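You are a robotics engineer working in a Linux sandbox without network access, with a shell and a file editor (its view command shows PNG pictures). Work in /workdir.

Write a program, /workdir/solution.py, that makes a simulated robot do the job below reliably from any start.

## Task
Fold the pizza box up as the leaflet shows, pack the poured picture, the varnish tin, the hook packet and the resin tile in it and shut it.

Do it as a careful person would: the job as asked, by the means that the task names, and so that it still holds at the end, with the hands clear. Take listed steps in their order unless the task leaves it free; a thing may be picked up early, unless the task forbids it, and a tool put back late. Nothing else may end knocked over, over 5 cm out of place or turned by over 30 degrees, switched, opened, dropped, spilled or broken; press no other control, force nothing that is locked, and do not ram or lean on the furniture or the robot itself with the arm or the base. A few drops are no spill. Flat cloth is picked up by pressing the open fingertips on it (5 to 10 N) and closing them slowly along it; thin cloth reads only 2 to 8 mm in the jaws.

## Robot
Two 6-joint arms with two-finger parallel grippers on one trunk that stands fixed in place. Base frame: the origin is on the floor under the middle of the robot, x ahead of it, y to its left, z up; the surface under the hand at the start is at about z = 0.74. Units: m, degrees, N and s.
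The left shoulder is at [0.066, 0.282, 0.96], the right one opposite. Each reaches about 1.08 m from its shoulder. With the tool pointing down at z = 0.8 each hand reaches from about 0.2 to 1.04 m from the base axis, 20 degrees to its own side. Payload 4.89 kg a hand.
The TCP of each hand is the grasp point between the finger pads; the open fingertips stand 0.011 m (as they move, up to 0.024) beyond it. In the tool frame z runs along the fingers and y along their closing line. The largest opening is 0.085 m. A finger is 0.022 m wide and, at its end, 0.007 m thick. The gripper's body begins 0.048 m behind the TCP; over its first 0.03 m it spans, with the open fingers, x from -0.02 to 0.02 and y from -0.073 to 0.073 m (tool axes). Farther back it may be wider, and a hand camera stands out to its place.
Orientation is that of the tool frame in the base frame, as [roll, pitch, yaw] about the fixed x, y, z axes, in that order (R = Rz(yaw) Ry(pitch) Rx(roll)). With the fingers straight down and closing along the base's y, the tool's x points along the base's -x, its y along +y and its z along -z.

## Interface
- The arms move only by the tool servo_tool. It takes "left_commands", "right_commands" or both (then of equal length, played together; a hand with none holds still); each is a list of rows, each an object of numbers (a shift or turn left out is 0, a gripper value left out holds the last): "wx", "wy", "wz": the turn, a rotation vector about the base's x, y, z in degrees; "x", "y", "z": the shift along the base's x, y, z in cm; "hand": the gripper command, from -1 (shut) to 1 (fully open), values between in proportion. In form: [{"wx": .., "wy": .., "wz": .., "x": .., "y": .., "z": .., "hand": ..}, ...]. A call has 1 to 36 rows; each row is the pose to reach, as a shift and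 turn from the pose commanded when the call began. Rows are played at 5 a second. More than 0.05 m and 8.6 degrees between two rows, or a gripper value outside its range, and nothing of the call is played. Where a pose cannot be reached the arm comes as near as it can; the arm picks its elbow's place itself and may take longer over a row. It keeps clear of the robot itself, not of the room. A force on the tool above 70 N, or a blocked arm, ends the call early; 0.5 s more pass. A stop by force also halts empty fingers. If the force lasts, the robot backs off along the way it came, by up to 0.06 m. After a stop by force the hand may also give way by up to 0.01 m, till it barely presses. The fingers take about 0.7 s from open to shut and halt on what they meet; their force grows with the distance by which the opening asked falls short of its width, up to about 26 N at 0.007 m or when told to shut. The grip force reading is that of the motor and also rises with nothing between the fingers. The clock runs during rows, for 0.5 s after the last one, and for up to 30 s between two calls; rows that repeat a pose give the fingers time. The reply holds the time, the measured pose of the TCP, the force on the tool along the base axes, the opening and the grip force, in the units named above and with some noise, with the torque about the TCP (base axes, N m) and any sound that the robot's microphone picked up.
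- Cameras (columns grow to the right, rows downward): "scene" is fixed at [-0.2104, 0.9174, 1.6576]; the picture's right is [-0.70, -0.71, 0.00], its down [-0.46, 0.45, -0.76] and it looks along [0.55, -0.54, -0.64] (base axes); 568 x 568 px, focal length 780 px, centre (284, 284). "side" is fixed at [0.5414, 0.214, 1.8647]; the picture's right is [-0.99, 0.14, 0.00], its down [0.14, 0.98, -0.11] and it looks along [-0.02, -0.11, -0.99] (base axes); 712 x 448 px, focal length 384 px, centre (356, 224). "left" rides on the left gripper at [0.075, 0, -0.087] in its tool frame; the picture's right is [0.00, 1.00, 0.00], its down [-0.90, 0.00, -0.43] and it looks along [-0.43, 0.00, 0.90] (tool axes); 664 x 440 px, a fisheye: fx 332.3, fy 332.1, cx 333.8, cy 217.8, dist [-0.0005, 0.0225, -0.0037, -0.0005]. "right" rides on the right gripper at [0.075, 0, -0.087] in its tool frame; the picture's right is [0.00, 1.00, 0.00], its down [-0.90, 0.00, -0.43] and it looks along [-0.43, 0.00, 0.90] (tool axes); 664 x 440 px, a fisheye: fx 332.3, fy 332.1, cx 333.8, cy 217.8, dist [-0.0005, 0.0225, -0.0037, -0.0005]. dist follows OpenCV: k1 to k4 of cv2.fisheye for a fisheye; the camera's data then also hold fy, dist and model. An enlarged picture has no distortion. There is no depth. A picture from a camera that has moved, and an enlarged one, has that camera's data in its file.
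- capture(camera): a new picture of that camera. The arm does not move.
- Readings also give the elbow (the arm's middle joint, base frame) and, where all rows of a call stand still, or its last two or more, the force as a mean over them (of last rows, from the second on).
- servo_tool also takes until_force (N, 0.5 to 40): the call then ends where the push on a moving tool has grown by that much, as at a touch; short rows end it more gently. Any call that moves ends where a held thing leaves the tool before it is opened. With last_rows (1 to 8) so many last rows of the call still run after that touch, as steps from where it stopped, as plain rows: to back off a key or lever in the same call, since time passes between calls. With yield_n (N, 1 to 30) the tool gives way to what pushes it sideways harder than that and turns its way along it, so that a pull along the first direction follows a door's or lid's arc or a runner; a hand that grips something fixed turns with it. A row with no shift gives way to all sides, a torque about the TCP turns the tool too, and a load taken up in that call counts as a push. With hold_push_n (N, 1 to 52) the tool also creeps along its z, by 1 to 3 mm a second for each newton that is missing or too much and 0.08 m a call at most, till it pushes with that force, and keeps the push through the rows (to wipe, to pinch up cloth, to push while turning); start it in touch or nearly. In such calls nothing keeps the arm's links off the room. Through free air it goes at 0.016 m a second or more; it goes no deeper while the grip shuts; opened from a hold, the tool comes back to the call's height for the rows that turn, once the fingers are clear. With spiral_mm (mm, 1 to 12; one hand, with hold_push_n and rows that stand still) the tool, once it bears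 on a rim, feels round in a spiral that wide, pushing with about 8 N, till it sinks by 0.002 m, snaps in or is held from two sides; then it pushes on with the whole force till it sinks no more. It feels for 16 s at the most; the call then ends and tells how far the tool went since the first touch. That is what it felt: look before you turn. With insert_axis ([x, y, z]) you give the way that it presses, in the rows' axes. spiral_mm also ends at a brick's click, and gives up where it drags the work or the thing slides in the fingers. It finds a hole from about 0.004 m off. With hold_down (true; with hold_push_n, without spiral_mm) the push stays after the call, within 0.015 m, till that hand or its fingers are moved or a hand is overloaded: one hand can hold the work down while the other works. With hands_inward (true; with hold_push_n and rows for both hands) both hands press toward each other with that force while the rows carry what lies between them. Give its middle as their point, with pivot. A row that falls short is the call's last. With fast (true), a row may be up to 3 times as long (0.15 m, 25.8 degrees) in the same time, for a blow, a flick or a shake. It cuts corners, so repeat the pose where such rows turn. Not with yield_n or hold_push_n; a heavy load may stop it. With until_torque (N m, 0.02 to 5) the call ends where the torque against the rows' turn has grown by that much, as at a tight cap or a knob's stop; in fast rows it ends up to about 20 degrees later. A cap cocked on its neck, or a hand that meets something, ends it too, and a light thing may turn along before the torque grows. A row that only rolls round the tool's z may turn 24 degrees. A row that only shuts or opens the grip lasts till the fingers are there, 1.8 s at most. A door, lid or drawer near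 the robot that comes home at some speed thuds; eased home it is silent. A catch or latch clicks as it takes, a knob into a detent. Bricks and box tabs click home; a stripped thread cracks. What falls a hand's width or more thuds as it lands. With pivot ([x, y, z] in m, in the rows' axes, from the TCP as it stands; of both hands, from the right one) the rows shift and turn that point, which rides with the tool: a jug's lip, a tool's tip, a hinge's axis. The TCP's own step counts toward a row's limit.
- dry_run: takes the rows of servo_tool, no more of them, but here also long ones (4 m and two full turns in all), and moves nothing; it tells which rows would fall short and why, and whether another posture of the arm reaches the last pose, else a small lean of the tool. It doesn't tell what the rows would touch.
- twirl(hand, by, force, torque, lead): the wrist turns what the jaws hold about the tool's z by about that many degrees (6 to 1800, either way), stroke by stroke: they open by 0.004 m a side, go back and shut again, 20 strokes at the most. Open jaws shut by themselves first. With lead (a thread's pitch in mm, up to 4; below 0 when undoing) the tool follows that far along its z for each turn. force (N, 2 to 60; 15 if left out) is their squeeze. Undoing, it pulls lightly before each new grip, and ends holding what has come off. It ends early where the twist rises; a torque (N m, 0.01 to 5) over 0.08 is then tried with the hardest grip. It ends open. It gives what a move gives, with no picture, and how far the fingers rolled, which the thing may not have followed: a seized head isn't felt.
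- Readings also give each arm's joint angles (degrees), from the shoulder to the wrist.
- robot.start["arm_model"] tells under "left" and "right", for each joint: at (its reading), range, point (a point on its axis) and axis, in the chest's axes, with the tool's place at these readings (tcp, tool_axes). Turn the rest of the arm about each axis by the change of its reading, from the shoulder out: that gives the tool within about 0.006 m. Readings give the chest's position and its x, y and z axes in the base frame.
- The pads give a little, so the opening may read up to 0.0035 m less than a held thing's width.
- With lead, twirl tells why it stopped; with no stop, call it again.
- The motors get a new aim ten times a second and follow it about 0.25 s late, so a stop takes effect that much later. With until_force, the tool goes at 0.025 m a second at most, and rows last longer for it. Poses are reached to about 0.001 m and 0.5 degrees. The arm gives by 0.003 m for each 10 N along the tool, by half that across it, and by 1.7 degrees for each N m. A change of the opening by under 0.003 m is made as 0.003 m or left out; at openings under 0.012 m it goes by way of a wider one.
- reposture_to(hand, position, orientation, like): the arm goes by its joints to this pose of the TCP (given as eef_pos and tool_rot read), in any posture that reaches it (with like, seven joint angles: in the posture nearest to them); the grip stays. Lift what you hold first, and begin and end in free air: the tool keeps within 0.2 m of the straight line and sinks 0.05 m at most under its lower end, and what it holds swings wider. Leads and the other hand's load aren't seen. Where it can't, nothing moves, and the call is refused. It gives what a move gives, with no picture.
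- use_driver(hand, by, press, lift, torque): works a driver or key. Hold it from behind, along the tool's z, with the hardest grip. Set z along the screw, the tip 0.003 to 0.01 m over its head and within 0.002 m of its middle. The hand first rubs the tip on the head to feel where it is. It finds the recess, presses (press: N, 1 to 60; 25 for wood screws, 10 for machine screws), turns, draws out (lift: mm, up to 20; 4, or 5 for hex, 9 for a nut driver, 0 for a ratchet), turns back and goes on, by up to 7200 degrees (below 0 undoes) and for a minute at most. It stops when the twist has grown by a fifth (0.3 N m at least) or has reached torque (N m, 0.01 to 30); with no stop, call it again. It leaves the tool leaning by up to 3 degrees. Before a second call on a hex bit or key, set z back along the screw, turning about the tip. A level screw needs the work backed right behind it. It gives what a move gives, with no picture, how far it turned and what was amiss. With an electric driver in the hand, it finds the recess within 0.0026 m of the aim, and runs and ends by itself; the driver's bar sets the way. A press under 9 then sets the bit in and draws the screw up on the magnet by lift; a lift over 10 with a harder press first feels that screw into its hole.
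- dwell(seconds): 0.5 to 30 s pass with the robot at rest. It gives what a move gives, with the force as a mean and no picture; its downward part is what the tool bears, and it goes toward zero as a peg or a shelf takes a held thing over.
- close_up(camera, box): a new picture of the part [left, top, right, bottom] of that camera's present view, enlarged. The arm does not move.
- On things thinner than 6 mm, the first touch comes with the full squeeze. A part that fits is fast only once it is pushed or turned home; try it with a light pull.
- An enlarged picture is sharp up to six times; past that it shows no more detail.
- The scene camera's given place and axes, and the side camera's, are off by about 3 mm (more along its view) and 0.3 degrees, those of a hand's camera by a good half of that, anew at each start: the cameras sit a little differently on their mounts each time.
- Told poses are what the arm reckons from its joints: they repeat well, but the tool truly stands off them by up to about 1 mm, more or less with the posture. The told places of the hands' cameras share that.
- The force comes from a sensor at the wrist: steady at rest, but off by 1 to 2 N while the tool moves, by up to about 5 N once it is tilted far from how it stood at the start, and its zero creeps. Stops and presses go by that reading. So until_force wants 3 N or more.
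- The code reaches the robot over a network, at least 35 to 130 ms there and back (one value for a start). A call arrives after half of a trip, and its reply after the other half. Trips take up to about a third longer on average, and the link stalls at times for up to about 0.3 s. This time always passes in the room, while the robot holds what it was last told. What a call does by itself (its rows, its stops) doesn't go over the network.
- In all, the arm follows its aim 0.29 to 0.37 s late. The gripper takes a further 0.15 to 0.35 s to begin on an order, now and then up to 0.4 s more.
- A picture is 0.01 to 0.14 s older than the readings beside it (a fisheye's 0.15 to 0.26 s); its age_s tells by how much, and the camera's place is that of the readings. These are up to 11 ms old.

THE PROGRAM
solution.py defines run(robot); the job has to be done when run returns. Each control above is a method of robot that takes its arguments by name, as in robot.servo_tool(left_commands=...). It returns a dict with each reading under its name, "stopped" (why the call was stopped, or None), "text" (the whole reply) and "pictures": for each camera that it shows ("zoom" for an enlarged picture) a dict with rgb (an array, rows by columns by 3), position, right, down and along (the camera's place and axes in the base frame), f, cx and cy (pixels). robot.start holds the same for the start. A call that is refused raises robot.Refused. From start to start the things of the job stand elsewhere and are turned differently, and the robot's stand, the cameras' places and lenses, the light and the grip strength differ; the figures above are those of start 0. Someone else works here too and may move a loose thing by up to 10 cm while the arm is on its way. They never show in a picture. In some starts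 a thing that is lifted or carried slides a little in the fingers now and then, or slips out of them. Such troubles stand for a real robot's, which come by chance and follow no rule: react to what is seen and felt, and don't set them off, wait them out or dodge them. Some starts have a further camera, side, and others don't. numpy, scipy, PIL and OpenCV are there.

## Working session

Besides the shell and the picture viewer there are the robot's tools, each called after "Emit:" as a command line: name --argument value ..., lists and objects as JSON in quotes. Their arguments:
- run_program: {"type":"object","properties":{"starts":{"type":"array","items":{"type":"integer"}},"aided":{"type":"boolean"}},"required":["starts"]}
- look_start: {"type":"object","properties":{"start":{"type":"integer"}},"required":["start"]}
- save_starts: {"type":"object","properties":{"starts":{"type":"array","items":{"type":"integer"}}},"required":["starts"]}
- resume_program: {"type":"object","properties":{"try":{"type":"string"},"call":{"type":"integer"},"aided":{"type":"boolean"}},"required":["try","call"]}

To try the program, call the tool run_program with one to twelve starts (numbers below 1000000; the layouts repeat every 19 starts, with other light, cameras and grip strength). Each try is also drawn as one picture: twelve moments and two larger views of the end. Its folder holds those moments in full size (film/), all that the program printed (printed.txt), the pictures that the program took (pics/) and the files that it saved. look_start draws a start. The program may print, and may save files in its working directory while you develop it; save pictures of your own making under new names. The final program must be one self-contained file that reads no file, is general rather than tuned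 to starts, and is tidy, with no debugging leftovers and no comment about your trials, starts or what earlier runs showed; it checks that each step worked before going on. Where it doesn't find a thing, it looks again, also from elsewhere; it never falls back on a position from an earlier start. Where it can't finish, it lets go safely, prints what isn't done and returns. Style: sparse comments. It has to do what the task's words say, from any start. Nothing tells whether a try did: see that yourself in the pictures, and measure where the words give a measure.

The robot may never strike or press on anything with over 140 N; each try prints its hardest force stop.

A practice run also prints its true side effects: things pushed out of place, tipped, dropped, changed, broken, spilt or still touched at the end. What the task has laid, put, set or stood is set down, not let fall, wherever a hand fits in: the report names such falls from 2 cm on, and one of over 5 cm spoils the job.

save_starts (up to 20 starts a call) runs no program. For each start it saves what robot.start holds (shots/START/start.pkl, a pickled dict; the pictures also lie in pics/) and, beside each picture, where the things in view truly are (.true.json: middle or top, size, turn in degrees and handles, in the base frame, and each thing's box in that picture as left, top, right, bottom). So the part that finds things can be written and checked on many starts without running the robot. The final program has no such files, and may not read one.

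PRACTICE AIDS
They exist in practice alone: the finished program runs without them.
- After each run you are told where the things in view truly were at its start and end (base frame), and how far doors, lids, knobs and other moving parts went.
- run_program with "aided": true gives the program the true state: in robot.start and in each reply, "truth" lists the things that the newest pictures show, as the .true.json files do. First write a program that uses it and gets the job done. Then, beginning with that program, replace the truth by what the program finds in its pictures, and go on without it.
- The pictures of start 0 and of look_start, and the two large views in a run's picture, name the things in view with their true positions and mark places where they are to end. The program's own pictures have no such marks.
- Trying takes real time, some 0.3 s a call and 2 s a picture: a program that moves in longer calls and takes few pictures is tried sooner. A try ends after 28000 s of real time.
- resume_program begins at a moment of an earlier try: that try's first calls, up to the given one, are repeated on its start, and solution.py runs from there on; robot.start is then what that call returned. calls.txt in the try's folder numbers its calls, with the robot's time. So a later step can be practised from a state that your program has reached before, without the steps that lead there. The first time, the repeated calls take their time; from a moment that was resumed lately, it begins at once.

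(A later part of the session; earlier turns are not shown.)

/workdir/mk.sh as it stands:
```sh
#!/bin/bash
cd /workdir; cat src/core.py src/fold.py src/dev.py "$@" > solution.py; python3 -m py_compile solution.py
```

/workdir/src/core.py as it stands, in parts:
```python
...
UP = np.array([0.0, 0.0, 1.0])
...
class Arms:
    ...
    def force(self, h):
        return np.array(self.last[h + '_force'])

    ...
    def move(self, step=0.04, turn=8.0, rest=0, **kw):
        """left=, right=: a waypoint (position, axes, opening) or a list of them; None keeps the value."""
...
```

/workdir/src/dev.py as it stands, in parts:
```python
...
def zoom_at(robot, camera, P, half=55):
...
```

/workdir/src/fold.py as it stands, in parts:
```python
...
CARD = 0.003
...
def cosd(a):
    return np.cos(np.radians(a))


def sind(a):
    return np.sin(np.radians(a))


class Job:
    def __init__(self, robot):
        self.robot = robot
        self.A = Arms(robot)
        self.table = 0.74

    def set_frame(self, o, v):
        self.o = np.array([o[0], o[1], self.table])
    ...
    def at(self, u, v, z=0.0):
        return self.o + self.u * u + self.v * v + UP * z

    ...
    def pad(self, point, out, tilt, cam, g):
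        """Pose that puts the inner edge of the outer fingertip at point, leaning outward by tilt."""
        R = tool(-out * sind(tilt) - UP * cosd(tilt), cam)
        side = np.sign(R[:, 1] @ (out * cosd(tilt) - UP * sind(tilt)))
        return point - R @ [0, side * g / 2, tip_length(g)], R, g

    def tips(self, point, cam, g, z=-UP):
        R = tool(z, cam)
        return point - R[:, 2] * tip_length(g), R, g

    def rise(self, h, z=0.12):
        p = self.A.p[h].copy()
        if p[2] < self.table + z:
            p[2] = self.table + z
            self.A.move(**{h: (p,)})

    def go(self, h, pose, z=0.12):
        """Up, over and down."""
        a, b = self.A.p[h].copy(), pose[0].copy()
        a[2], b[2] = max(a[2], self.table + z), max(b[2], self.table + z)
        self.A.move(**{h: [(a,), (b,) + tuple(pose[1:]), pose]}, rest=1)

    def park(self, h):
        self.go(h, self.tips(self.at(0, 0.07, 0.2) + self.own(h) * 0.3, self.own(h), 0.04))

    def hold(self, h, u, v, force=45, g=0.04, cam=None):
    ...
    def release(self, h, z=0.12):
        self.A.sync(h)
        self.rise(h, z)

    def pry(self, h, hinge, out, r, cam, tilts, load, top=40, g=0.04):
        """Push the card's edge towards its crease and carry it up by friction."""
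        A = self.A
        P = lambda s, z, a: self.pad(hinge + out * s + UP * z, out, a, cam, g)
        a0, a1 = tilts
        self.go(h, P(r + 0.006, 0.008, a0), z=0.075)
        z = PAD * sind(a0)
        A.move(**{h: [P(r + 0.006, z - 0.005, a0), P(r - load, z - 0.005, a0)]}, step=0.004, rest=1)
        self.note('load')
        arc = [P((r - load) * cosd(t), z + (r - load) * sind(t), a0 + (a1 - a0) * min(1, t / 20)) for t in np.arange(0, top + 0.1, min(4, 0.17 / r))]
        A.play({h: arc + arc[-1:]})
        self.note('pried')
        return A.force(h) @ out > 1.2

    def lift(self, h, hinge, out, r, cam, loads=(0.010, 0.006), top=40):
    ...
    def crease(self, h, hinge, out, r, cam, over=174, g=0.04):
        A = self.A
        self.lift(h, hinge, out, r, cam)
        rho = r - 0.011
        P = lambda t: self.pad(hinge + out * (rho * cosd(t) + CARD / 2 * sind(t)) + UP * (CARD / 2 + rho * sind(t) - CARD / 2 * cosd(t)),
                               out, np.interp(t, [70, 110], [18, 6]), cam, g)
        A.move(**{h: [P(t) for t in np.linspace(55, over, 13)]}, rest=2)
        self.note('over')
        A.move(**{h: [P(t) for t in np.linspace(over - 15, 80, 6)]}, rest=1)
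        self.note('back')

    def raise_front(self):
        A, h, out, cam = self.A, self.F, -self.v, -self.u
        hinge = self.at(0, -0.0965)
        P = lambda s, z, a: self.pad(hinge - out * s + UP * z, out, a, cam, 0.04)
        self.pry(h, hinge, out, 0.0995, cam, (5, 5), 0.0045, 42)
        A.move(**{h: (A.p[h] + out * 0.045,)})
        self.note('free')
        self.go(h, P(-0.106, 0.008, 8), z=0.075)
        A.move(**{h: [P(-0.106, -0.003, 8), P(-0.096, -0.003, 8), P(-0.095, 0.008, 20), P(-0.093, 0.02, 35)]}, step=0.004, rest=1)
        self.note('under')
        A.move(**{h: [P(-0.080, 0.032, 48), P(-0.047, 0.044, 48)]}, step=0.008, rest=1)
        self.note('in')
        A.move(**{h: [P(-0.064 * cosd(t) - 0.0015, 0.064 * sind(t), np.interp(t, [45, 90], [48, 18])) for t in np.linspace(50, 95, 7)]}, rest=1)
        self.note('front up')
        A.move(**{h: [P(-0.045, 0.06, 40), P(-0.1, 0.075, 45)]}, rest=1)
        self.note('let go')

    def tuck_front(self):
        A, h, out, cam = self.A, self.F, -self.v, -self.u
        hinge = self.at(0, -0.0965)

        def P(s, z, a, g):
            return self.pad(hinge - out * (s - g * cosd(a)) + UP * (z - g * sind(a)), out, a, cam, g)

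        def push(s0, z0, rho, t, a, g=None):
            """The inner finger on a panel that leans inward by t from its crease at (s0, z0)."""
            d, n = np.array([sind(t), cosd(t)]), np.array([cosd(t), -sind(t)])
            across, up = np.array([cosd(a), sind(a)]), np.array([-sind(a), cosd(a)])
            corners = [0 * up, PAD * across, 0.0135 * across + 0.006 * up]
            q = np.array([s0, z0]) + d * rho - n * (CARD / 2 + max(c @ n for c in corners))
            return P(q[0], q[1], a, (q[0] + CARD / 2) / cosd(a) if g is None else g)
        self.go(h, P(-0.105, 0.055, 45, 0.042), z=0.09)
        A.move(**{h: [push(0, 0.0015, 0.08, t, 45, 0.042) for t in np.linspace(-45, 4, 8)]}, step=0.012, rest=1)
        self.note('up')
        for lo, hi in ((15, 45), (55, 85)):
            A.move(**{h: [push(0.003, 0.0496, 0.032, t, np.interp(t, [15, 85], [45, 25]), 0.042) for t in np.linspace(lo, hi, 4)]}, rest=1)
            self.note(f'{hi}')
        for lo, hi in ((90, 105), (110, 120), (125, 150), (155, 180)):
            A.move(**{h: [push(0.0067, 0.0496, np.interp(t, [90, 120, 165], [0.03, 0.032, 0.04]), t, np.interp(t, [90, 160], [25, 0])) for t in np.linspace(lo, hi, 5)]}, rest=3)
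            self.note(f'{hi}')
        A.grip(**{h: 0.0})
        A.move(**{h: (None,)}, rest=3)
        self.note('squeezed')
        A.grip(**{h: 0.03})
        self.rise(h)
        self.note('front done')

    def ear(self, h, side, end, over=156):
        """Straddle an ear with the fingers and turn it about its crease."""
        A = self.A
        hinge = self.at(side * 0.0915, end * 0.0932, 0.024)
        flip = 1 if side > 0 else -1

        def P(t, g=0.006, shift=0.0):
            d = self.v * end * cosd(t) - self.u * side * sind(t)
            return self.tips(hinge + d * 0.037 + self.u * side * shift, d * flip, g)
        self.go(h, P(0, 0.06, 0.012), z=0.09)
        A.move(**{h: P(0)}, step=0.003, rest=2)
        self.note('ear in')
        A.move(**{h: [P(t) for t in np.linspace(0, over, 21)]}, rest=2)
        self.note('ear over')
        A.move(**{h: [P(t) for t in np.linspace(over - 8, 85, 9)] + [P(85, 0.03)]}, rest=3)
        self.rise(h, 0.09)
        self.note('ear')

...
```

```bash
cd /workdir; ./L | cut -c1-250 | sed 's/| r [^w]*w[0-9]*//'
```

```text
/workdir/runs/019_start16
172.7 load l [1.5 -177.4 24.0] f[-1.8 -8.4 11.4] w42  lfe=78 ls=77 rfe=78 rs=78 box[0 0 1] y178 t0 
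178.6 pried l [1.4 -152.0 87.5] f[1.8 -4.5 1.0] w40  fw=28 iw=12 lfe=78 ls=77 rfe=78 rs=78 wt=13 box[0 1 1] y178 t0 
179.7 free l [1.1 -195.6 86.2] f[-0.0 -0.3 0.0] w39  fw=7 lfe=78 ls=77 rfe=78 rs=78 box[0 1 1] y178 t0 
185.1 under l [0.7 -186.1 49.0] f[-0.5 -1.9 0.6] w40  fw=13 lfe=78 ls=77 rfe=78 rs=78 wt=1 box[0 1 1] y178 t0 
187.4 in l [0.7 -147.7 73.4] f[0.1 -4.6 -0.2] w40  fw=39 iw=4 lfe=78 ls=77 rfe=78 rs=78 wt=6 box[0 1 1] y178 t0 
189.8 front up l [0.4 -81.3 91.4] f[-0.3 -3.7 1.2] w40  fw=91 iw=3 lfe=92 ls=74 rfe=92 rs=75 wt=5 box[0 1 1] y178 t0 
191.7 let go l [0.9 -199.1 105.0] f[0.3 -0.4 0.6] w39  fw=44 iw=1 lfe=78 ls=74 rfe=78 rs=75 wt=1 box[0 1 1] y178 t0 
196.3 up l [0.4 -127.8 82.1] f[-0.3 -2.8 0.3] w42  fw=90 iw=3 lfe=90 ls=73 rfe=90 rs=74 wt=4 box[0 0 1] y178 t0 
198.0 45 l [0.9 -103.9 80.2] f[1.2 -4.1 3.8] w42  fw=98 iw=12 lfe=121 ls=72 rfe=125 rs=73 wt=19 box[0 0 1] y178 t0 
199.8 85 l [0.8 -90.5 70.1] f[0.2 -2.7 11.9] w44  fw=100 iw=12 lfe=130 ls=72 rfe=132 rs=72 wt=51 box[0 0 1] y178 t0 
202.1 105 l [1.1 -86.1 70.0] f[-6.0 -2.1 28.6] w45  fw=100 iw=14 lfe=134 ls=74 rfe=135 rs=73 wt=54 box[0 0 1] y178 t0 
204.3 120 l [1.3 -81.7 70.4] f[-7.4 5.5 39.5] w45  fw=99 iw=14 lfe=137 ls=76 rfe=138 rs=75 wt=58 box[0 0 1] y178 t0 
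206.7 150 l [1.1 -85.7 44.2] f[0.9 -1.2 8.1] w50  fw=82 iw=7 lfe=120 ls=89 rfe=116 rs=89 wt=91 box[0 0 1] y178 t0 
208.9 180 l [1.1 -92.3 36.5] f[1.3 1.4 5.7] w51  fw=76 iw=7 lfe=106 ls=86 rfe=102 rs=87 wt=91 box[0 0 1] y178 t0 
216.1 squeezed l [1.1 -92.3 36.5] f[1.3 1.4 5.7] w51  fw=76 iw=7 lfe=106 ls=86 rfe=102 rs=87 wt=92 box[0 0 1] y178 t0 
224.7 front done l [-0.8 -93.2 120.0] f[-0.2 0.1 -0.8] w30  fw=57 iw=1 lfe=79 ls=77 rfe=80 rs=79 wt=52 box[1 -0 1] y178 t0 
```

```bash
cd /workdir
cat > src/e8.py <<'E'

def crease(self, h, hinge, out, r, cam, over=174, g=0.04):
    A = self.A
    self.lift(h, hinge, out, r, cam)
    rho = r - 0.008
    P = lambda t: self.pad(hinge + out * (rho * cosd(t) + CARD / 2 * sind(t)) + UP * (CARD / 2 + rho * sind(t) - CARD / 2 * cosd(t)),
                           out, np.interp(t, [70, 110], [18, 6]), cam, g)
    A.move(**{h: [P(t) for t in np.linspace(55, over, 13)]}, rest=2)
    self.note('over')
    for d in (0.005,0.009,0.013):
        A.move(**{h: (P(over)[0]-UP*d,)}, rest=3)
        self.note(f'deep {d}')
    A.move(**{h: [P(t) for t in np.linspace(over - 15, 70, 6)]}, rest=1)
    self.note('back')
    for t in (84,88,92,96,100,105,96,88,80):
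        A.move(**{h: P(t)}, rest=3)
        self.note(f'push {t}')
Job.crease=crease

def run(robot):
    J = Job(robot); A=J.A
    J.locate(True)
    F,L=J.F,J.L
    J.hold(L,0,0.065,40); J.locate()
    J.crease(F,J.at(0.0915,-0.05),J.u,0.047,-J.v,174); J.locate()
    J.rise(F); J.release(L); J.park(L); J.park(F)
    zoom_at(robot,'scene',J.at(0,0,0.02),90)
E
./mk.sh src/e8.py
```

```text
(no output)
```

Emit:
run_program --starts '[16]' --aided true

```text
start 16: the program ran to its end; ended at 64 s after 33 calls; force stops 0; side effects: none; picture: runs/020_start16/film.png
truly, at the start (base frame, m): pizza box middle [0.676, 0.068, 0.741], turned 178.0 degrees; poured picture middle [0.747, 0.437, 0.748], turned -102.0 degrees; pizza box inside top [0.676, 0.067, 0.743], turned 178.0 degrees; varnish tin middle [0.609, 0.4, 0.749], turned -152.0 degrees; hook packet middle [0.86, -0.256, 0.749], turned 78.0 degrees; resin tile middle [0.539, -0.411, 0.748], turned -135.0 degrees; pizza box lid middle [0.667, -0.168, 0.741], turned to 0.0 degrees (shut 90.0, open 0.0); pizza box lid flap middle [0.663, -0.279, 0.741], turned to 0.0 degrees (shut 90.0, open 0.0); pizza box right lid wing middle [0.562, -0.167, 0.741], turned to 0.0 degrees (shut 90.0, open 0.0); pizza box inner wall middle [0.682, 0.243, 0.741], turned to 0.0 degrees (shut 90.0, open 0.0); pizza box left lid wing middle [0.773, -0.175, 0.741], turned to 0.0 degrees (shut 90.0, open 0.0); pizza box right front ear middle [0.565, 0.195, 0.741], turned to -0.0 degrees (shut 90.0, open 0.0); pizza box wall top middle [0.681, 0.216, 0.741], turned to -0.0 degrees (shut 90.0, open 0.0); pizza box back wall middle [0.672, -0.052, 0.741], turned to -0.0 degrees (shut 90.0, open 0.0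); pizza box front wall middle [0.68, 0.189, 0.741], turned to -0.0 degrees (shut 90.0, open 0.0); pizza box right back ear middle [0.556, -0.048, 0.741], turned to 0.0 degrees (shut 90.0, open 0.0)
truly, at the end (base frame, m): pizza box middle [0.674, 0.069, 0.742], turned 179.0 degrees; poured picture middle [0.747, 0.437, 0.748], turned -102.0 degrees; pizza box inside top [0.674, 0.067, 0.743], turned 179.0 degrees; varnish tin middle [0.609, 0.4, 0.749], turned -152.0 degrees; hook packet middle [0.86, -0.256, 0.749], turned 78.0 degrees; resin tile middle [0.539, -0.411, 0.748], turned -135.0 degrees; pizza box lid flap middle [0.668, -0.279, 0.742], turned to 0.0 degrees (shut 90.0, open 0.0); pizza box inner wall middle [0.677, 0.244, 0.742], turned to -0.0 degrees (shut 90.0, open 0.0); pizza box wall top middle [0.676, 0.217, 0.742], turned to -0.0 degrees (shut 90.0, open 0.0); pizza box front wall middle [0.676, 0.189, 0.742], turned to 0.0 degrees (shut 90.0, open 0.0); pizza box left front ear middle [0.786, 0.182, 0.767], turned to -42.6 degrees (shut 90.0, open 0.0); pizza box lid middle [0.67, -0.168, 0.742], turned to -0.0 degrees (shut 90.0, open 0.0); pizza box right front ear middle [0.56, 0.193, 0.742], turned to 0.0 degrees (shut 90.0, open 0.0); pizza box left lid wing middle [0.776, -0.172, 0.742], turned to -0.0 degrees (shut 90.0, open 0.0); pizza box right lid wing middle [0.564, -0.169, 0.742], turned to -0.0 degrees (shut 90.0, open 0.0); pizza box left side middle [0.764, 0.067, 0.766], turned to 93.3 degrees (shut 90.0, open 0.0)
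truly, parts that move: pizza box lid turns from 90 (shut) to 0 (open) degrees: 0 at the start, 0 to 0 on the way, -0 at the end; pizza box lid flap turns from 90 (shut) to 0 (open) degrees: 0 at the start, 0 to 0 on the way, 0 at the end; pizza box right lid wing turns from 90 (shut) to 0 (open) degrees: 0 at the start, 0 to 0 on the way, -0 at the end; pizza box inner wall turns from 90 (shut) to 0 (open) degrees: 0 at the start, 0 to 0 on the way, -0 at the end; pizza box left lid wing turns from 90 (shut) to 0 (open) degrees: 0 at the start, 0 to 0 on the way, -0 at the end; pizza box right front ear turns from 90 (shut) to 0 (open) degrees: -0 at the start, -0 to -0 on the way, 0 at the end; pizza box wall top turns from 90 (shut) to 0 (open) degrees: -0 at the start, -0 to -0 on the way, -0 at the end; pizza box back wall turns from 90 (shut) to 0 (open) degrees: -0 at the start, -0 to -0 on the way, 0 at the end
```

```bash
cd /workdir; ./L | cut -c1-250 | sed 's/| r [^w]*w[0-9]*//'
```

```text
/workdir/runs/020_start16
8.9 hold l [-92.2 -271.8 294.2] f[-0.1 0.1 0.0] w85   box[-0 -1 1] y178 t0 
16.9 load l [117.0 -51.1 24.3] f[16.4 -1.0 3.8] w44   box[-1 0 1] y179 t0 
20.2 pried l [106.8 -52.1 51.3] f[12.3 -2.7 1.5] w43  ls=34 box[-3 0 1] y179 t0 
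25.7 load l [118.7 -49.9 25.6] f[4.3 0.4 6.4] w42  ls=11 box[-3 0 1] y179 t0 
29.0 pried l [111.7 -49.9 53.8] f[4.5 0.9 -4.4] w42  ls=39 box[-2 0 1] y179 t0 
33.4 over l [40.0 -49.7 41.2] f[7.8 0.6 16.0] w43  lbe=-47 lfe=-47 ls=152 box[-2 0 1] y179 t0 
34.9 deep 0.005 l [39.5 -49.5 35.8] f[8.5 1.8 15.6] w44  lbe=-76 lfe=-76 ls=160 box[-2 0 1] y179 t0 
36.4 deep 0.009 l [41.7 -49.7 33.2] f[12.4 1.8 17.6] w46  lbe=-78 lfe=-78 ls=161 box[-3 0 1] y179 t0 
38.5 deep 0.013 l [43.4 -49.7 30.8] f[16.2 0.2 19.1] w47  lbe=-79 lfe=-79 ls=161 box[-3 0 1] y179 t0 
40.7 back l [94.6 -50.0 65.9] f[0.4 0.2 -0.5] w40  lbe=-43 lfe=-43 ls=93 box[-3 0 1] y179 t0 
42.2 push 84 l [82.8 -50.0 67.0] f[0.4 0.3 -0.3] w40  lbe=-43 lfe=-43 ls=93 box[-3 0 1] y179 t0 
43.7 push 88 l [79.6 -50.5 66.7] f[0.5 0.3 -0.9] w40  lbe=-43 lfe=-43 ls=93 box[-2 0 1] y179 t0 
45.2 push 92 l [76.3 -50.0 66.5] f[0.5 0.1 -0.6] w40  lbe=-43 lfe=-43 ls=93 box[-2 0 1] y179 t0 
46.7 push 96 l [72.7 -50.2 66.1] f[0.9 0.3 -0.5] w40  lbe=-43 lfe=-43 ls=93 box[-2 0 1] y179 t0 
48.2 push 100 l [69.8 -49.9 65.7] f[1.2 0.2 0.1] w40  lbe=-43 lfe=-43 ls=95 box[-2 0 1] y179 t0 
49.7 push 105 l [65.8 -50.2 64.9] f[0.9 0.2 -0.2] w40  lbe=-43 lfe=-43 ls=100 box[-2 0 1] y179 t0 
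51.2 push 96 l [73.3 -50.2 66.6] f[0.2 0.2 -0.6] w40  lbe=-43 lfe=-43 ls=93 box[-2 0 1] y179 t0 
52.7 push 88 l [79.8 -50.1 66.5] f[0.4 0.1 -0.4] w40  lbe=-43 lfe=-43 ls=93 box[-2 0 1] y179 t0 
54.2 push 80 l [85.9 -49.8 66.4] f[0.2 0.4 -0.4] w40  lbe=-43 lfe=-43 ls=93 box[-2 0 1] y179 t0 
```

```bash
cd /workdir
python3 - <<'E'
s=open('src/fold.py').read()
s=s.replace("rho = r - 0.011","rho = r - 0.008")
s=s.replace("""        A.move(**{h: [P(t) for t in np.linspace(55, over, 13)] + [(deep[0] - UP * 0.005,)]}, rest=2)
""","XX")
s=s.replace("""        A.move(**{h: [P(t) for t in np.linspace(55, over, 13)]}, rest=2)
""","""        A.move(**{h: [P(t) for t in np.linspace(55, over, 13)] + [(P(over)[0] - UP * d,) for d in (0.004, 0.008, 0.012)]}, rest=self.press)
""")
s=s.replace("        self.table = 0.74\n","        self.table = 0.74\n        self.press = 12\n")
s=s.replace("""        def P(t, g=0.006, shift=0.0):
            d = self.v * end * cosd(t) - self.u * side * sind(t)
            return self.tips(hinge + d * 0.037 + self.u * side * shift, d * flip, g)
        self.go(h, P(0, 0.06, 0.012), z=0.09)
        A.move(**{h: P(0)}, step=0.003, rest=2)
        self.note('ear in')
        A.move(**{h: [P(t) for t in np.linspace(0, over, 21)]}, rest=2)
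""","""        def P(t, g=0.006):
            d = self.v * end * cosd(t) - self.u * side * sind(t)
            return self.tips(hinge + d * 0.037, d * flip, g)
        self.go(h, P(-30, 0.06), z=0.09)
        A.move(**{h: P(-20)}, turn=3, rest=3)
        self.note('ear in')
        A.move(**{h: [P(t) for t in np.linspace(-20, over, 23)]}, rest=2)
""")
s=s.replace("np.linspace(-45, 4, 8)]","np.linspace(-45, 0, 8)]")
s=s.replace("return P(q[0], q[1], a, (q[0] + CARD / 2) / cosd(a) if g is None else g)","return P(q[0], q[1], a, (q[0] + np.interp(t, [140, 175], [0.004, CARD / 2])) / cosd(a) if g is None else g)")
open('src/fold.py','w').write(s)
print('XX' in s)
E
cat > src/e6.py <<'E'

def run(robot):
    J = Job(robot); A=J.A
    J.locate(True)
    F,L=J.F,J.L
    J.hold(L,0,0.065); J.locate()
    J.press=3
    J.crease(F,J.at(-0.0915,-0.05),-J.u,0.047,-J.v); J.locate()
    J.go(F,J.tips(J.at(0.1,-0.08,0.1),-J.v,0.04))
    J.press=15
    J.crease(F,J.at(0.0915,-0.05),J.u,0.047,-J.v); J.locate()
    J.rise(F)
    J.release(L)
    J.hold(L,0,0.25,25); J.locate()
    J.ear(F,1,-1); J.ear(F,-1,-1)
    J.release(L)
    J.hold(F,0,-0.16,25); J.locate()
    J.ear(L,1,1); J.ear(L,-1,1)
    J.release(F)
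    J.hold(L,0,0.055,35); J.locate()
    J.raise_front(); J.locate()
    J.tuck_front()
    J.release(L); J.park(L); J.park(F)
    zoom_at(robot,'scene',J.at(0,0,0.02),90)
E
./mk.sh src/e6.py
```

```text
False
```

Emit:
run_program --starts '[16]' --aided true

```text
start 16: the program ran to its end; ended at 273 s after 111 calls; force stops 0; side effects: none; picture: runs/021_start16/film.png
truly, at the start (base frame, m): pizza box middle [0.676, 0.068, 0.741], turned 178.0 degrees; poured picture middle [0.747, 0.437, 0.748], turned -102.0 degrees; pizza box inside top [0.676, 0.067, 0.743], turned 178.0 degrees; varnish tin middle [0.609, 0.4, 0.749], turned -152.0 degrees; hook packet middle [0.86, -0.256, 0.749], turned 78.0 degrees; resin tile middle [0.539, -0.411, 0.748], turned -135.0 degrees; pizza box lid middle [0.667, -0.168, 0.741], turned to 0.0 degrees (shut 90.0, open 0.0); pizza box lid flap middle [0.663, -0.279, 0.741], turned to 0.0 degrees (shut 90.0, open 0.0); pizza box right lid wing middle [0.562, -0.167, 0.741], turned to 0.0 degrees (shut 90.0, open 0.0); pizza box inner wall middle [0.682, 0.243, 0.741], turned to 0.0 degrees (shut 90.0, open 0.0); pizza box left lid wing middle [0.773, -0.175, 0.741], turned to 0.0 degrees (shut 90.0, open 0.0); pizza box right front ear middle [0.565, 0.195, 0.741], turned to -0.0 degrees (shut 90.0, open 0.0); pizza box wall top middle [0.681, 0.216, 0.741], turned to -0.0 degrees (shut 90.0, open 0.0); pizza box back wall middle [0.672, -0.052, 0.741], turned to -0.0 degrees (shut 90.0, open 0.0); pizza box front wall middle [0.68, 0.189, 0.741], turned to -0.0 degrees (shut 90.0, open 0.0); pizza box right back ear middle [0.556, -0.048, 0.741], turned to 0.0 degrees (shut 90.0, open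 0.0)
truly, at the end (base frame, m): pizza box middle [0.68, 0.067, 0.742], turned 178.0 degrees; poured picture middle [0.747, 0.437, 0.748], turned -102.0 degrees; pizza box inside top [0.68, 0.065, 0.743], turned 178.0 degrees; varnish tin middle [0.609, 0.4, 0.749], turned -152.0 degrees; hook packet middle [0.86, -0.256, 0.749], turned 78.0 degrees; resin tile middle [0.539, -0.411, 0.748], turned -135.0 degrees; pizza box inner wall middle [0.683, 0.175, 0.81], turned to 1.4 degrees (shut 90.0, open 0.0); pizza box wall top middle [0.684, 0.187, 0.786], turned to 56.6 degrees (shut 90.0, open 0.0); pizza box lid flap middle [0.669, -0.28, 0.742], turned to 0.0 degrees (shut 90.0, open 0.0); pizza box front wall middle [0.683, 0.176, 0.762], turned to 58.5 degrees (shut 90.0, open 0.0); pizza box left front ear middle [0.745, 0.159, 0.765], turned to 88.0 degrees (shut 90.0, open 0.0); pizza box lid middle [0.672, -0.169, 0.741], turned to 0.0 degrees (shut 90.0, open 0.0); pizza box right front ear middle [0.569, 0.193, 0.746], turned to 0.0 degrees (shut 90.0, open 0.0); pizza box right lid wing middle [0.566, -0.169, 0.742], turned to 0.0 degrees (shut 90.0, open 0.0); pizza box left lid wing middle [0.778, -0.176, 0.742], turned to 0.0 degrees (shut 90.0, open 0.0); pizza box left side middle [0.771, 0.064, 0.766], turned to 90.4 degrees (shut 90.0, open 0.0)
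truly, parts that move: pizza box lid turns from 90 (shut) to 0 (open) degrees: 0 at the start, -0.1 to 1.6 on the way, 0 at the end; pizza box lid flap turns from 90 (shut) to 0 (open) degrees: 0 at the start, 0 to 0 on the way, 0 at the end; pizza box right lid wing turns from 90 (shut) to 0 (open) degrees: 0 at the start, 0 to 0 on the way, 0 at the end; pizza box inner wall turns from 90 (shut) to 0 (open) degrees: 0 at the start, -0.8 to 12.8 on the way, 1.4 at the end; pizza box left lid wing turns from 90 (shut) to 0 (open) degrees: 0 at the start, 0 to 0 on the way, 0 at the end; pizza box right front ear turns from 90 (shut) to 0 (open) degrees: -0 at the start, -0 to -0 on the way, 0 at the end; pizza box wall top turns from 90 (shut) to 0 (open) degrees: -0 at the start, -1.1 to 96.8 on the way, 56.6 at the end; pizza box back wall turns from 90 (shut) to 0 (open) degrees: -0 at the start, -2 to 0.7 on the way, -0 at the end
```

```bash
cd /workdir; ./L | grep -v " load \| pried \| hold " | sed 's/| r [^w]*w[0-9]*//' | cut -c1-200
```

```text
/workdir/runs/021_start16
66.3 over l [-35.7 -49.5 26.2] f[-5.9 -1.5 16.6] w42  rs=11 box[8 1 1] y177 t0 
68.4 back l [-86.0 -50.0 67.1] f[-0.3 0.4 0.3] w40  rs=11 box[8 1 1] y177 t0 
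95.0 over l [42.9 -49.4 30.3] f[14.5 1.2 17.0] w48  lbe=-78 lfe=-78 ls=161 rs=11 box[-4 0 1] y178 t0 
97.1 back l [86.4 -49.5 66.6] f[0.3 0.1 -0.5] w40  lbe=-40 lfe=-40 ls=90 rs=11 box[-4 0 1] y178 t0 
112.0 ear in l [104.6 -128.0 48.1] f[-0.1 0.1 -0.3] w7  lfe=-22 ls=90 box[0 0 2] y178 t0 
119.2 ear over l [76.4 -59.1 48.0] f[-2.0 -0.1 -0.2] w10  bw=-2 lfe=148 ls=80 lid=2 box[0 0 2] y178 t0 
126.4 ear l [54.2 -96.4 90.1] f[0.0 0.3 -0.3] w30  bw=-1 lfe=81 ls=86 lid=1 box[0 0 2] y178 t0 
133.2 ear in l [-104.5 -127.3 48.7] f[0.0 0.2 -0.5] w6  bw=-1 lid=1 rs=11 box[0 0 2] y178 t0 
139.7 ear over l [-76.2 -58.8 48.7] f[0.1 0.4 -0.4] w6  bw=-1 lid=1 rs=11 box[0 0 2] y178 t0 
144.7 ear l [-54.7 -96.5 90.5] f[0.1 0.1 -0.5] w30  bw=-1 lfe=81 lid=1 box[0 0 2] y178 t0 
160.6 ear in l [-0.3 -160.0 25.2] f[-2.6 0.7 24.4] w41  bw=-1 lbe=-20 lfe=81 ls=87 lid=1 box[0 0 2] y178 t0 
167.6 ear over l [-0.3 -160.0 25.2] f[-2.5 0.6 24.2] w41  bw=1 fw=-4 iw=1 lbe=153 lfe=81 ls=87 rs=11 wt=2 box[0 0 3] y178 t1 
173.3 ear l [-0.3 -160.0 25.2] f[-2.4 0.7 24.4] w41  lbe=82 lfe=81 ls=88 box[0 0 2] y178 t0 
180.1 ear in l [-0.2 -160.0 25.2] f[-2.2 0.7 24.3] w41  lfe=81 rs=11 box[0 0 2] y178 t0 
186.7 ear over l [-0.2 -160.0 25.2] f[-2.3 0.6 24.2] w41  lbe=82 lfe=81 ls=88 rs=11 box[0 0 2] y178 t0 
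191.7 ear l [-0.2 -160.0 25.2] f[-2.1 0.4 23.8] w41  lbe=82 lfe=81 rs=11 box[0 0 2] y178 t0 
217.2 free l [0.2 -194.9 86.7] f[0.0 0.0 -0.1] w40  fw=7 iw=-1 lbe=82 lfe=81 ls=88 rs=11 wt=-1 box[1 -0 1] y178 t0 
222.6 under l [0.1 -186.2 49.4] f[-0.5 -1.7 0.1] w40  fw=13 iw=1 lbe=82 lfe=81 ls=88 rs=11 wt=1 box[1 -0 1] y178 t0 
225.0 in l [-0.1 -147.6 73.5] f[-0.2 -5.3 0.2] w40  fw=39 iw=4 lbe=82 lfe=82 ls=86 rs=11 wt=6 box[1 1 1] y178 t0 
227.3 front up l [-0.1 -81.0 91.6] f[-0.2 -4.4 1.3] w41  fw=91 iw=3 lbe=82 lfe=97 ls=85 rs=11 wt=5 box[1 1 1] y178 t0 
229.2 let go l [-0.3 -198.3 104.6] f[0.2 -0.5 0.4] w40  fw=44 iw=1 lbe=82 lfe=81 ls=85 rs=11 wt=1 box[1 1 1] y178 t0 
233.8 up l [0.2 -134.5 81.7] f[-0.9 -2.5 0.0] w42  fw=86 iw=3 lbe=82 lfe=89 ls=84 rs=11 wt=3 box[-0 -1 1] y178 t0 
235.5 45 l [0.4 -103.4 80.8] f[-1.0 -3.4 3.4] w43  fw=101 iw=10 lbe=82 lfe=141 ls=72 rs=11 wt=14 box[0 0 1] y178 t0 
237.2 85 l [1.2 -89.4 67.6] f[-0.5 0.4 6.9] w44  fw=102 iw=13 lbe=82 lfe=141 ls=70 rs=11 wt=51 box[0 0 1] y178 t0 
240.1 105 l [1.1 -88.0 67.0] f[-2.7 -3.9 24.0] w45  fw=103 iw=12 lbe=82 lfe=146 ls=73 rs=11 wt=56 box[0 0 1] y178 t0 
243.1 120 l [1.4 -84.1 68.0] f[-6.2 1.4 35.4] w46  fw=102 iw=11 lbe=82 lfe=150 ls=75 rs=11 wt=60 box[0 0 1] y178 t0 
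245.4 150 l [0.9 -85.9 44.8] f[-0.7 -1.0 7.8] w49  fw=82 iw=7 lbe=82 lfe=138 ls=92 rs=11 wt=94 box[-0 -1 1] y178 t0 
247.7 180 l [1.0 -92.1 36.9] f[1.9 1.0 5.7] w49  fw=77 iw=7 lbe=82 lfe=89 ls=90 rs=11 wt=97 box[-0 -1 1] y178 t0 
254.8 squeezed l [1.0 -92.2 36.8] f[1.9 0.5 5.5] w49  fw=77 iw=7 lbe=82 lfe=89 ls=90 rs=11 wt=97 box[-0 -1 1] y178 t0 
263.6 front done l [-0.3 -92.9 120.3] f[0.0 0.4 -0.8] w30  fw=58 iw=1 lbe=82 lfe=88 ls=90 rs=11 wt=57 box[-0 -1 1] y178 t0 
```

```bash
cd /workdir
./L | head -22 | cut -c1-220
```

```text
/workdir/runs/021_start16
8.9 hold l [-92.3 -271.9 294.2] f[-0.1 -0.1 0.0] w85 | r [0.2 64.8 23.9] f[-5.3 1.4 44.1] w44  box[-0 -1 1] y178 t0 
16.9 load l [-116.0 -50.3 23.9] f[-18.4 -3.1 13.1] w45 | r [0.2 66.0 23.9] f[-3.8 1.3 43.4] w44  box[1 1 1] y178 t0 
20.2 pried l [-106.3 -51.2 47.1] f[-14.6 -4.4 1.5] w43 | r [1.9 66.5 23.6] f[-2.2 3.3 43.0] w44 rs=29 box[5 1 1] y177 t0 
25.1 load l [-116.9 -49.3 25.5] f[-7.4 -0.1 11.3] w42 | r [2.1 66.5 23.6] f[-1.3 2.8 42.8] w44 rs=8 box[5 1 1] y177 t0 
28.4 pried l [-110.5 -49.7 54.9] f[-0.7 0.3 0.4] w40 | r [2.2 66.4 23.6] f[-2.1 3.0 43.6] w44 rs=11 box[5 1 1] y177 t0 
33.6 load l [-111.5 -49.3 23.9] f[-14.1 1.6 13.6] w44 | r [2.2 66.4 23.6] f[-0.1 2.2 42.6] w44 rs=7 box[6 1 1] y177 t0 
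36.9 pried l [-103.7 -49.9 46.3] f[-11.1 -0.5 0.6] w43 | r [2.7 66.2 23.4] f[0.2 1.8 42.4] w45 rs=35 box[6 1 1] y177 t0 
41.8 load l [-117.3 -49.1 25.3] f[-7.9 0.7 12.4] w42 | r [2.8 66.2 23.4] f[-0.9 0.8 44.8] w45 rs=11 box[7 1 1] y177 t0 
45.1 pried l [-110.4 -50.0 54.8] f[-0.5 0.4 -0.1] w40 | r [2.9 66.2 23.4] f[-1.5 1.4 45.3] w44 rs=11 box[7 1 1] y177 t0 
50.4 load l [-110.2 -49.4 24.0] f[-13.5 2.2 13.7] w44 | r [2.9 66.2 23.3] f[-0.3 0.7 43.8] w45 rs=9 box[7 1 1] y177 t0 
53.6 pried l [-102.2 -49.5 44.9] f[-10.8 1.7 0.7] w42 | r [3.4 66.1 23.6] f[0.8 0.7 44.0] w45 rs=36 box[8 1 1] y177 t0 
58.5 load l [-117.3 -49.2 25.7] f[-8.0 0.9 12.7] w42 | r [3.4 66.1 23.5] f[1.2 0.1 43.8] w45 rs=11 box[8 1 1] y177 t0 
61.8 pried l [-110.7 -49.2 54.2] f[-1.1 0.0 0.1] w40 | r [3.5 66.1 23.6] f[0.0 0.5 44.3] w45 rs=11 box[8 1 1] y177 t0 
66.3 over l [-35.7 -49.5 26.2] f[-5.9 -1.5 16.6] w42 | r [3.4 66.1 23.5] f[1.1 0.4 43.6] w45 rs=11 box[8 1 1] y177 t0 
68.4 back l [-86.0 -50.0 67.1] f[-0.3 0.4 0.3] w40 | r [3.5 66.1 23.6] f[0.5 0.7 44.1] w45 rs=11 box[8 1 1] y177 t0 
76.0 load l [116.3 -50.7 24.2] f[14.1 -1.5 4.8] w43 | r [-3.3 65.4 23.5] f[-1.6 2.4 45.3] w44 rs=11 box[-2 0 1] y177 t0 
79.3 pried l [106.4 -51.4 50.6] f[11.4 -4.0 0.8] w43 | r [-3.8 65.5 23.4] f[-2.5 2.8 46.2] w45 ls=34 rs=11 box[-4 0 1] y178 t0 
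84.8 load l [118.1 -49.8 25.6] f[4.5 0.5 6.8] w42 | r [-4.2 65.6 23.7] f[-2.3 2.2 45.5] w45 ls=10 rs=11 box[-4 0 1] y178 t0 
88.1 pried l [112.0 -49.6 54.0] f[5.5 1.6 -4.2] w42 | r [-4.1 65.5 23.7] f[-2.4 2.4 46.0] w45 ls=37 rs=11 box[-4 0 1] y178 t0 
95.0 over l [42.9 -49.4 30.3] f[14.5 1.2 17.0] w48 | r [-4.5 65.4 23.7] f[-2.5 2.1 45.4] w45 lbe=-78 lfe=-78 ls=161 rs=11 box[-4 0 1] y178 t0 
97.1 back l [86.4 -49.5 66.6] f[0.3 0.1 -0.5] w40 | r [-4.4 65.4 23.7] f[-2.8 1.6 45.8] w45 lbe=-40 lfe=-40 ls=90 rs=11 box[-4 0 1] y178 t0 
```

```bash
cd /workdir; python3 - <<'E'
s=open('src/fold.py').read()
a=s.index("    def pry("); b=s.index("    def raise_front(")
s=s[:a]+'''    def pry(self, h, hinge, out, r, cam, load, top=40):
        """Push the card's edge towards its crease and carry it up by friction."""
        A = self.A
        P = lambda s, z: self.pad(hinge + out * s + UP * z, out, 5, cam, 0.04)
        self.go(h, P(r + 0.007, 0.008), z=0.075)
        arc = [P((r - load) * cosd(t), (r - load) * sind(t)) for t in np.arange(0, top + 0.1, min(4, 0.17 / r))]
        A.move(**{h: [P(r + 0.007, -0.0035), P(r - load, -0.0035), P(r - load, -0.0035)] + arc}, step=0.004, rest=1)
        self.note('pried')
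        A.move(**{h: [P(r * cosd(top) + 0.012, r * sind(top)), P(r + 0.014, 0.012)]}, step=0.02)

    def crease(self, h, hinge, out, r, cam, over=174, g=0.04):
        A = self.A
        P = lambda s, z, a: self.pad(hinge + out * s + UP * z, out, a, cam, g)
        for attempt in range(3):
            self.pry(h, hinge, out, r, cam, 0.009 + 0.003 * attempt)
            A.move(**{h: [P(r + 0.012, 0, 15), P(r - 0.006, 0, 15), P(0.6 * r, 0.005, 30), P(0.45 * r, 0.45 * r, 25)]}, step=0.005, rest=2)
            self.note('under')
            if A.force(h) @ out > 1.5:
                break
            self.rise(h, 0.075)
        rho = r - 0.008
        Q = lambda t: P(rho * cosd(t) + CARD / 2 * sind(t), CARD / 2 + rho * sind(t) - CARD / 2 * cosd(t), np.interp(t, [70, 110], [20, 6]))
        A.move(**{h: [Q(t) for t in np.linspace(70, over, 11)] + [(Q(over)[0] - UP * d,) for d in (0.004, 0.008, 0.011)]}, rest=2)
        self.note('over')
        for T in self.press:
            A.move(**{h: (Q(over)[0] - UP * 0.011,)}, step=0.004)
            A.last = self.robot.dwell(seconds=T)
            self.note(f'held {T}')
            A.move(**{h: [Q(t) for t in np.linspace(over - 15, 80, 6)]}, rest=1)
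            self.note('back')
            if T != self.press[-1]:
                A.move(**{h: [Q(t) for t in np.linspace(90, over, 8)]})

'''+s[b:]
s=s.replace("""        self.pry(h, hinge, out, 0.0995, cam, (5, 5), 0.0045, 42)
        A.move(**{h: (A.p[h] + out * 0.045,)})
        self.note('free')
        self.go(h, P(-0.106, 0.008, 8), z=0.075)
        A.move(**{h: [P(-0.106, -0.003, 8), P(-0.096, -0.003, 8), P(-0.095, 0.008, 20), P(-0.093, 0.02, 35)]}, step=0.004, rest=1)
""","""        self.pry(h, hinge, out, 0.0995, cam, 0.0045, 42)
        self.note('free')
        A.move(**{h: [P(-0.110, 0, 12), P(-0.095, 0, 12), P(-0.089, 0.012, 30), P(-0.086, 0.022, 40)]}, step=0.005, rest=1)
""")
s=s.replace("self.press = 12","self.press = (10,)")
s=s.replace("def ear(self, h, side, end, over=156):","def ear(self, h, side, end, over=148, wait=5):")
s=s.replace("""        self.note('ear over')
""","""        A.last = self.robot.dwell(seconds=wait)
        self.note('ear over')
""")
s=s.replace("hinge + d * 0.037, d * flip","hinge + d * 0.041, d * flip")
open('src/fold.py','w').write(s)
E
cat > src/e6.py <<'E'

def run(robot):
    J = Job(robot); A=J.A
    J.locate(True)
    F,L=J.F,J.L
    J.hold(L,0,0.065,50); J.locate()
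    J.press=(1,4,10,25)
    J.crease(F,J.at(-0.0915,-0.05),-J.u,0.047,-J.v); J.locate()
    J.go(F,J.tips(J.at(0.1,-0.08,0.1),-J.v,0.04))
    J.press=(15,)
    J.crease(F,J.at(0.0915,-0.05),J.u,0.047,-J.v); J.locate()
    J.rise(F)
    J.release(L)
    J.hold(L,0,0.25,25); J.locate()
    J.ear(F,1,-1,148,3); J.ear(F,-1,-1,148,15)
    J.release(L)
    J.hold(F,0,-0.16,25); J.locate()
    J.ear(L,1,1,142,5); J.ear(L,-1,1,148,8)
    J.release(F)
    J.hold(L,0,0.055,35); J.locate()
    J.raise_front(); J.locate()
    J.tuck_front()
    J.release(L); J.park(L); J.park(F)
    zoom_at(robot,'scene',J.at(0,0,0.02),90)
E
./mk.sh src/e6.py
```

```text
(no output)
```

Emit:
run_program --starts '[16]' --aided true

```text
start 16: the program ran to its end; ended at 321 s after 104 calls; force stops 0; side effects: none; picture: runs/022_start16/film.png
truly, at the start (base frame, m): pizza box middle [0.676, 0.068, 0.741], turned 178.0 degrees; poured picture middle [0.747, 0.437, 0.748], turned -102.0 degrees; pizza box inside top [0.676, 0.067, 0.743], turned 178.0 degrees; varnish tin middle [0.609, 0.4, 0.749], turned -152.0 degrees; hook packet middle [0.86, -0.256, 0.749], turned 78.0 degrees; resin tile middle [0.539, -0.411, 0.748], turned -135.0 degrees; pizza box lid middle [0.667, -0.168, 0.741], turned to 0.0 degrees (shut 90.0, open 0.0); pizza box lid flap middle [0.663, -0.279, 0.741], turned to 0.0 degrees (shut 90.0, open 0.0); pizza box right lid wing middle [0.562, -0.167, 0.741], turned to 0.0 degrees (shut 90.0, open 0.0); pizza box inner wall middle [0.682, 0.243, 0.741], turned to 0.0 degrees (shut 90.0, open 0.0); pizza box left lid wing middle [0.773, -0.175, 0.741], turned to 0.0 degrees (shut 90.0, open 0.0); pizza box right front ear middle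 [0.565, 0.195, 0.741], turned to -0.0 degrees (shut 90.0, open 0.0); pizza box wall top middle [0.681, 0.216, 0.741], turned to -0.0 degrees (shut 90.0, open 0.0); pizza box back wall middle [0.672, -0.052, 0.741], turned to -0.0 degrees (shut 90.0, open 0.0); pizza box front wall middle [0.68, 0.189, 0.741], turned to -0.0 degrees (shut 90.0, open 0.0); pizza box right back ear middle [0.556, -0.048, 0.741], turned to 0.0 degrees (shut 90.0, open 0.0)
truly, at the end (base frame, m): pizza box middle [0.679, 0.067, 0.742], turned 178.0 degrees; poured picture middle [0.747, 0.437, 0.748], turned -102.0 degrees; pizza box inside top [0.679, 0.065, 0.743], turned 178.0 degrees; varnish tin middle [0.609, 0.4, 0.749], turned -152.0 degrees; hook packet middle [0.86, -0.256, 0.749], turned 78.0 degrees; resin tile middle [0.539, -0.411, 0.748], turned -135.0 degrees; pizza box inner wall middle [0.683, 0.172, 0.8], turned to 34.1 degrees (shut 90.0, open 0.0); pizza box wall top middle [0.684, 0.192, 0.783], turned to 55.9 degrees (shut 90.0, open 0.0); pizza box lid flap middle [0.666, -0.28, 0.742], turned to 0.0 degrees (shut 90.0, open 0.0); pizza box front wall middle [0.683, 0.179, 0.761], turned to 52.0 degrees (shut 90.0, open 0.0); pizza box left front ear middle [0.748, 0.161, 0.768], turned to 82.9 degrees (shut 90.0, open 0.0); pizza box right front ear middle [0.621, 0.163, 0.765], turned to 88.5 degrees (shut 90.0, open 0.0); pizza box lid middle [0.67, -0.169, 0.741], turned to -0.0 degrees (shut 90.0, open 0.0); pizza box left lid wing middle [0.776, -0.176, 0.742], turned to 0.0 degrees (shut 90.0, open 0.0); pizza box right lid wing middle [0.564, -0.168, 0.742], turned to 0.0 degrees (shut 90.0, open 0.0); pizza box right side middle [0.588, 0.071, 0.766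], turned to 91.6 degrees (shut 90.0, open 0.0)
truly, parts that move: pizza box lid turns from 90 (shut) to 0 (open) degrees: 0 at the start, -0.2 to 0.5 on the way, -0 at the end; pizza box lid flap turns from 90 (shut) to 0 (open) degrees: 0 at the start, 0 to 0 on the way, 0 at the end; pizza box right lid wing turns from 90 (shut) to 0 (open) degrees: 0 at the start, 0 to 0 on the way, 0 at the end; pizza box inner wall turns from 90 (shut) to 0 (open) degrees: 0 at the start, -0.7 to 63 on the way, 34.1 at the end; pizza box left lid wing turns from 90 (shut) to 0 (open) degrees: 0 at the start, 0 to 0 on the way, 0 at the end; pizza box right front ear turns from 90 (shut) to 0 (open) degrees: -0 at the start, -78.9 to 146.1 on the way, 88.5 at the end; pizza box wall top turns from 90 (shut) to 0 (open) degrees: -0 at the start, -1.1 to 98.7 on the way, 55.9 at the end; pizza box back wall turns from 90 (shut) to 0 (open) degrees: -0 at the start, -0.5 to 0.5 on the way, -0 at the end
```

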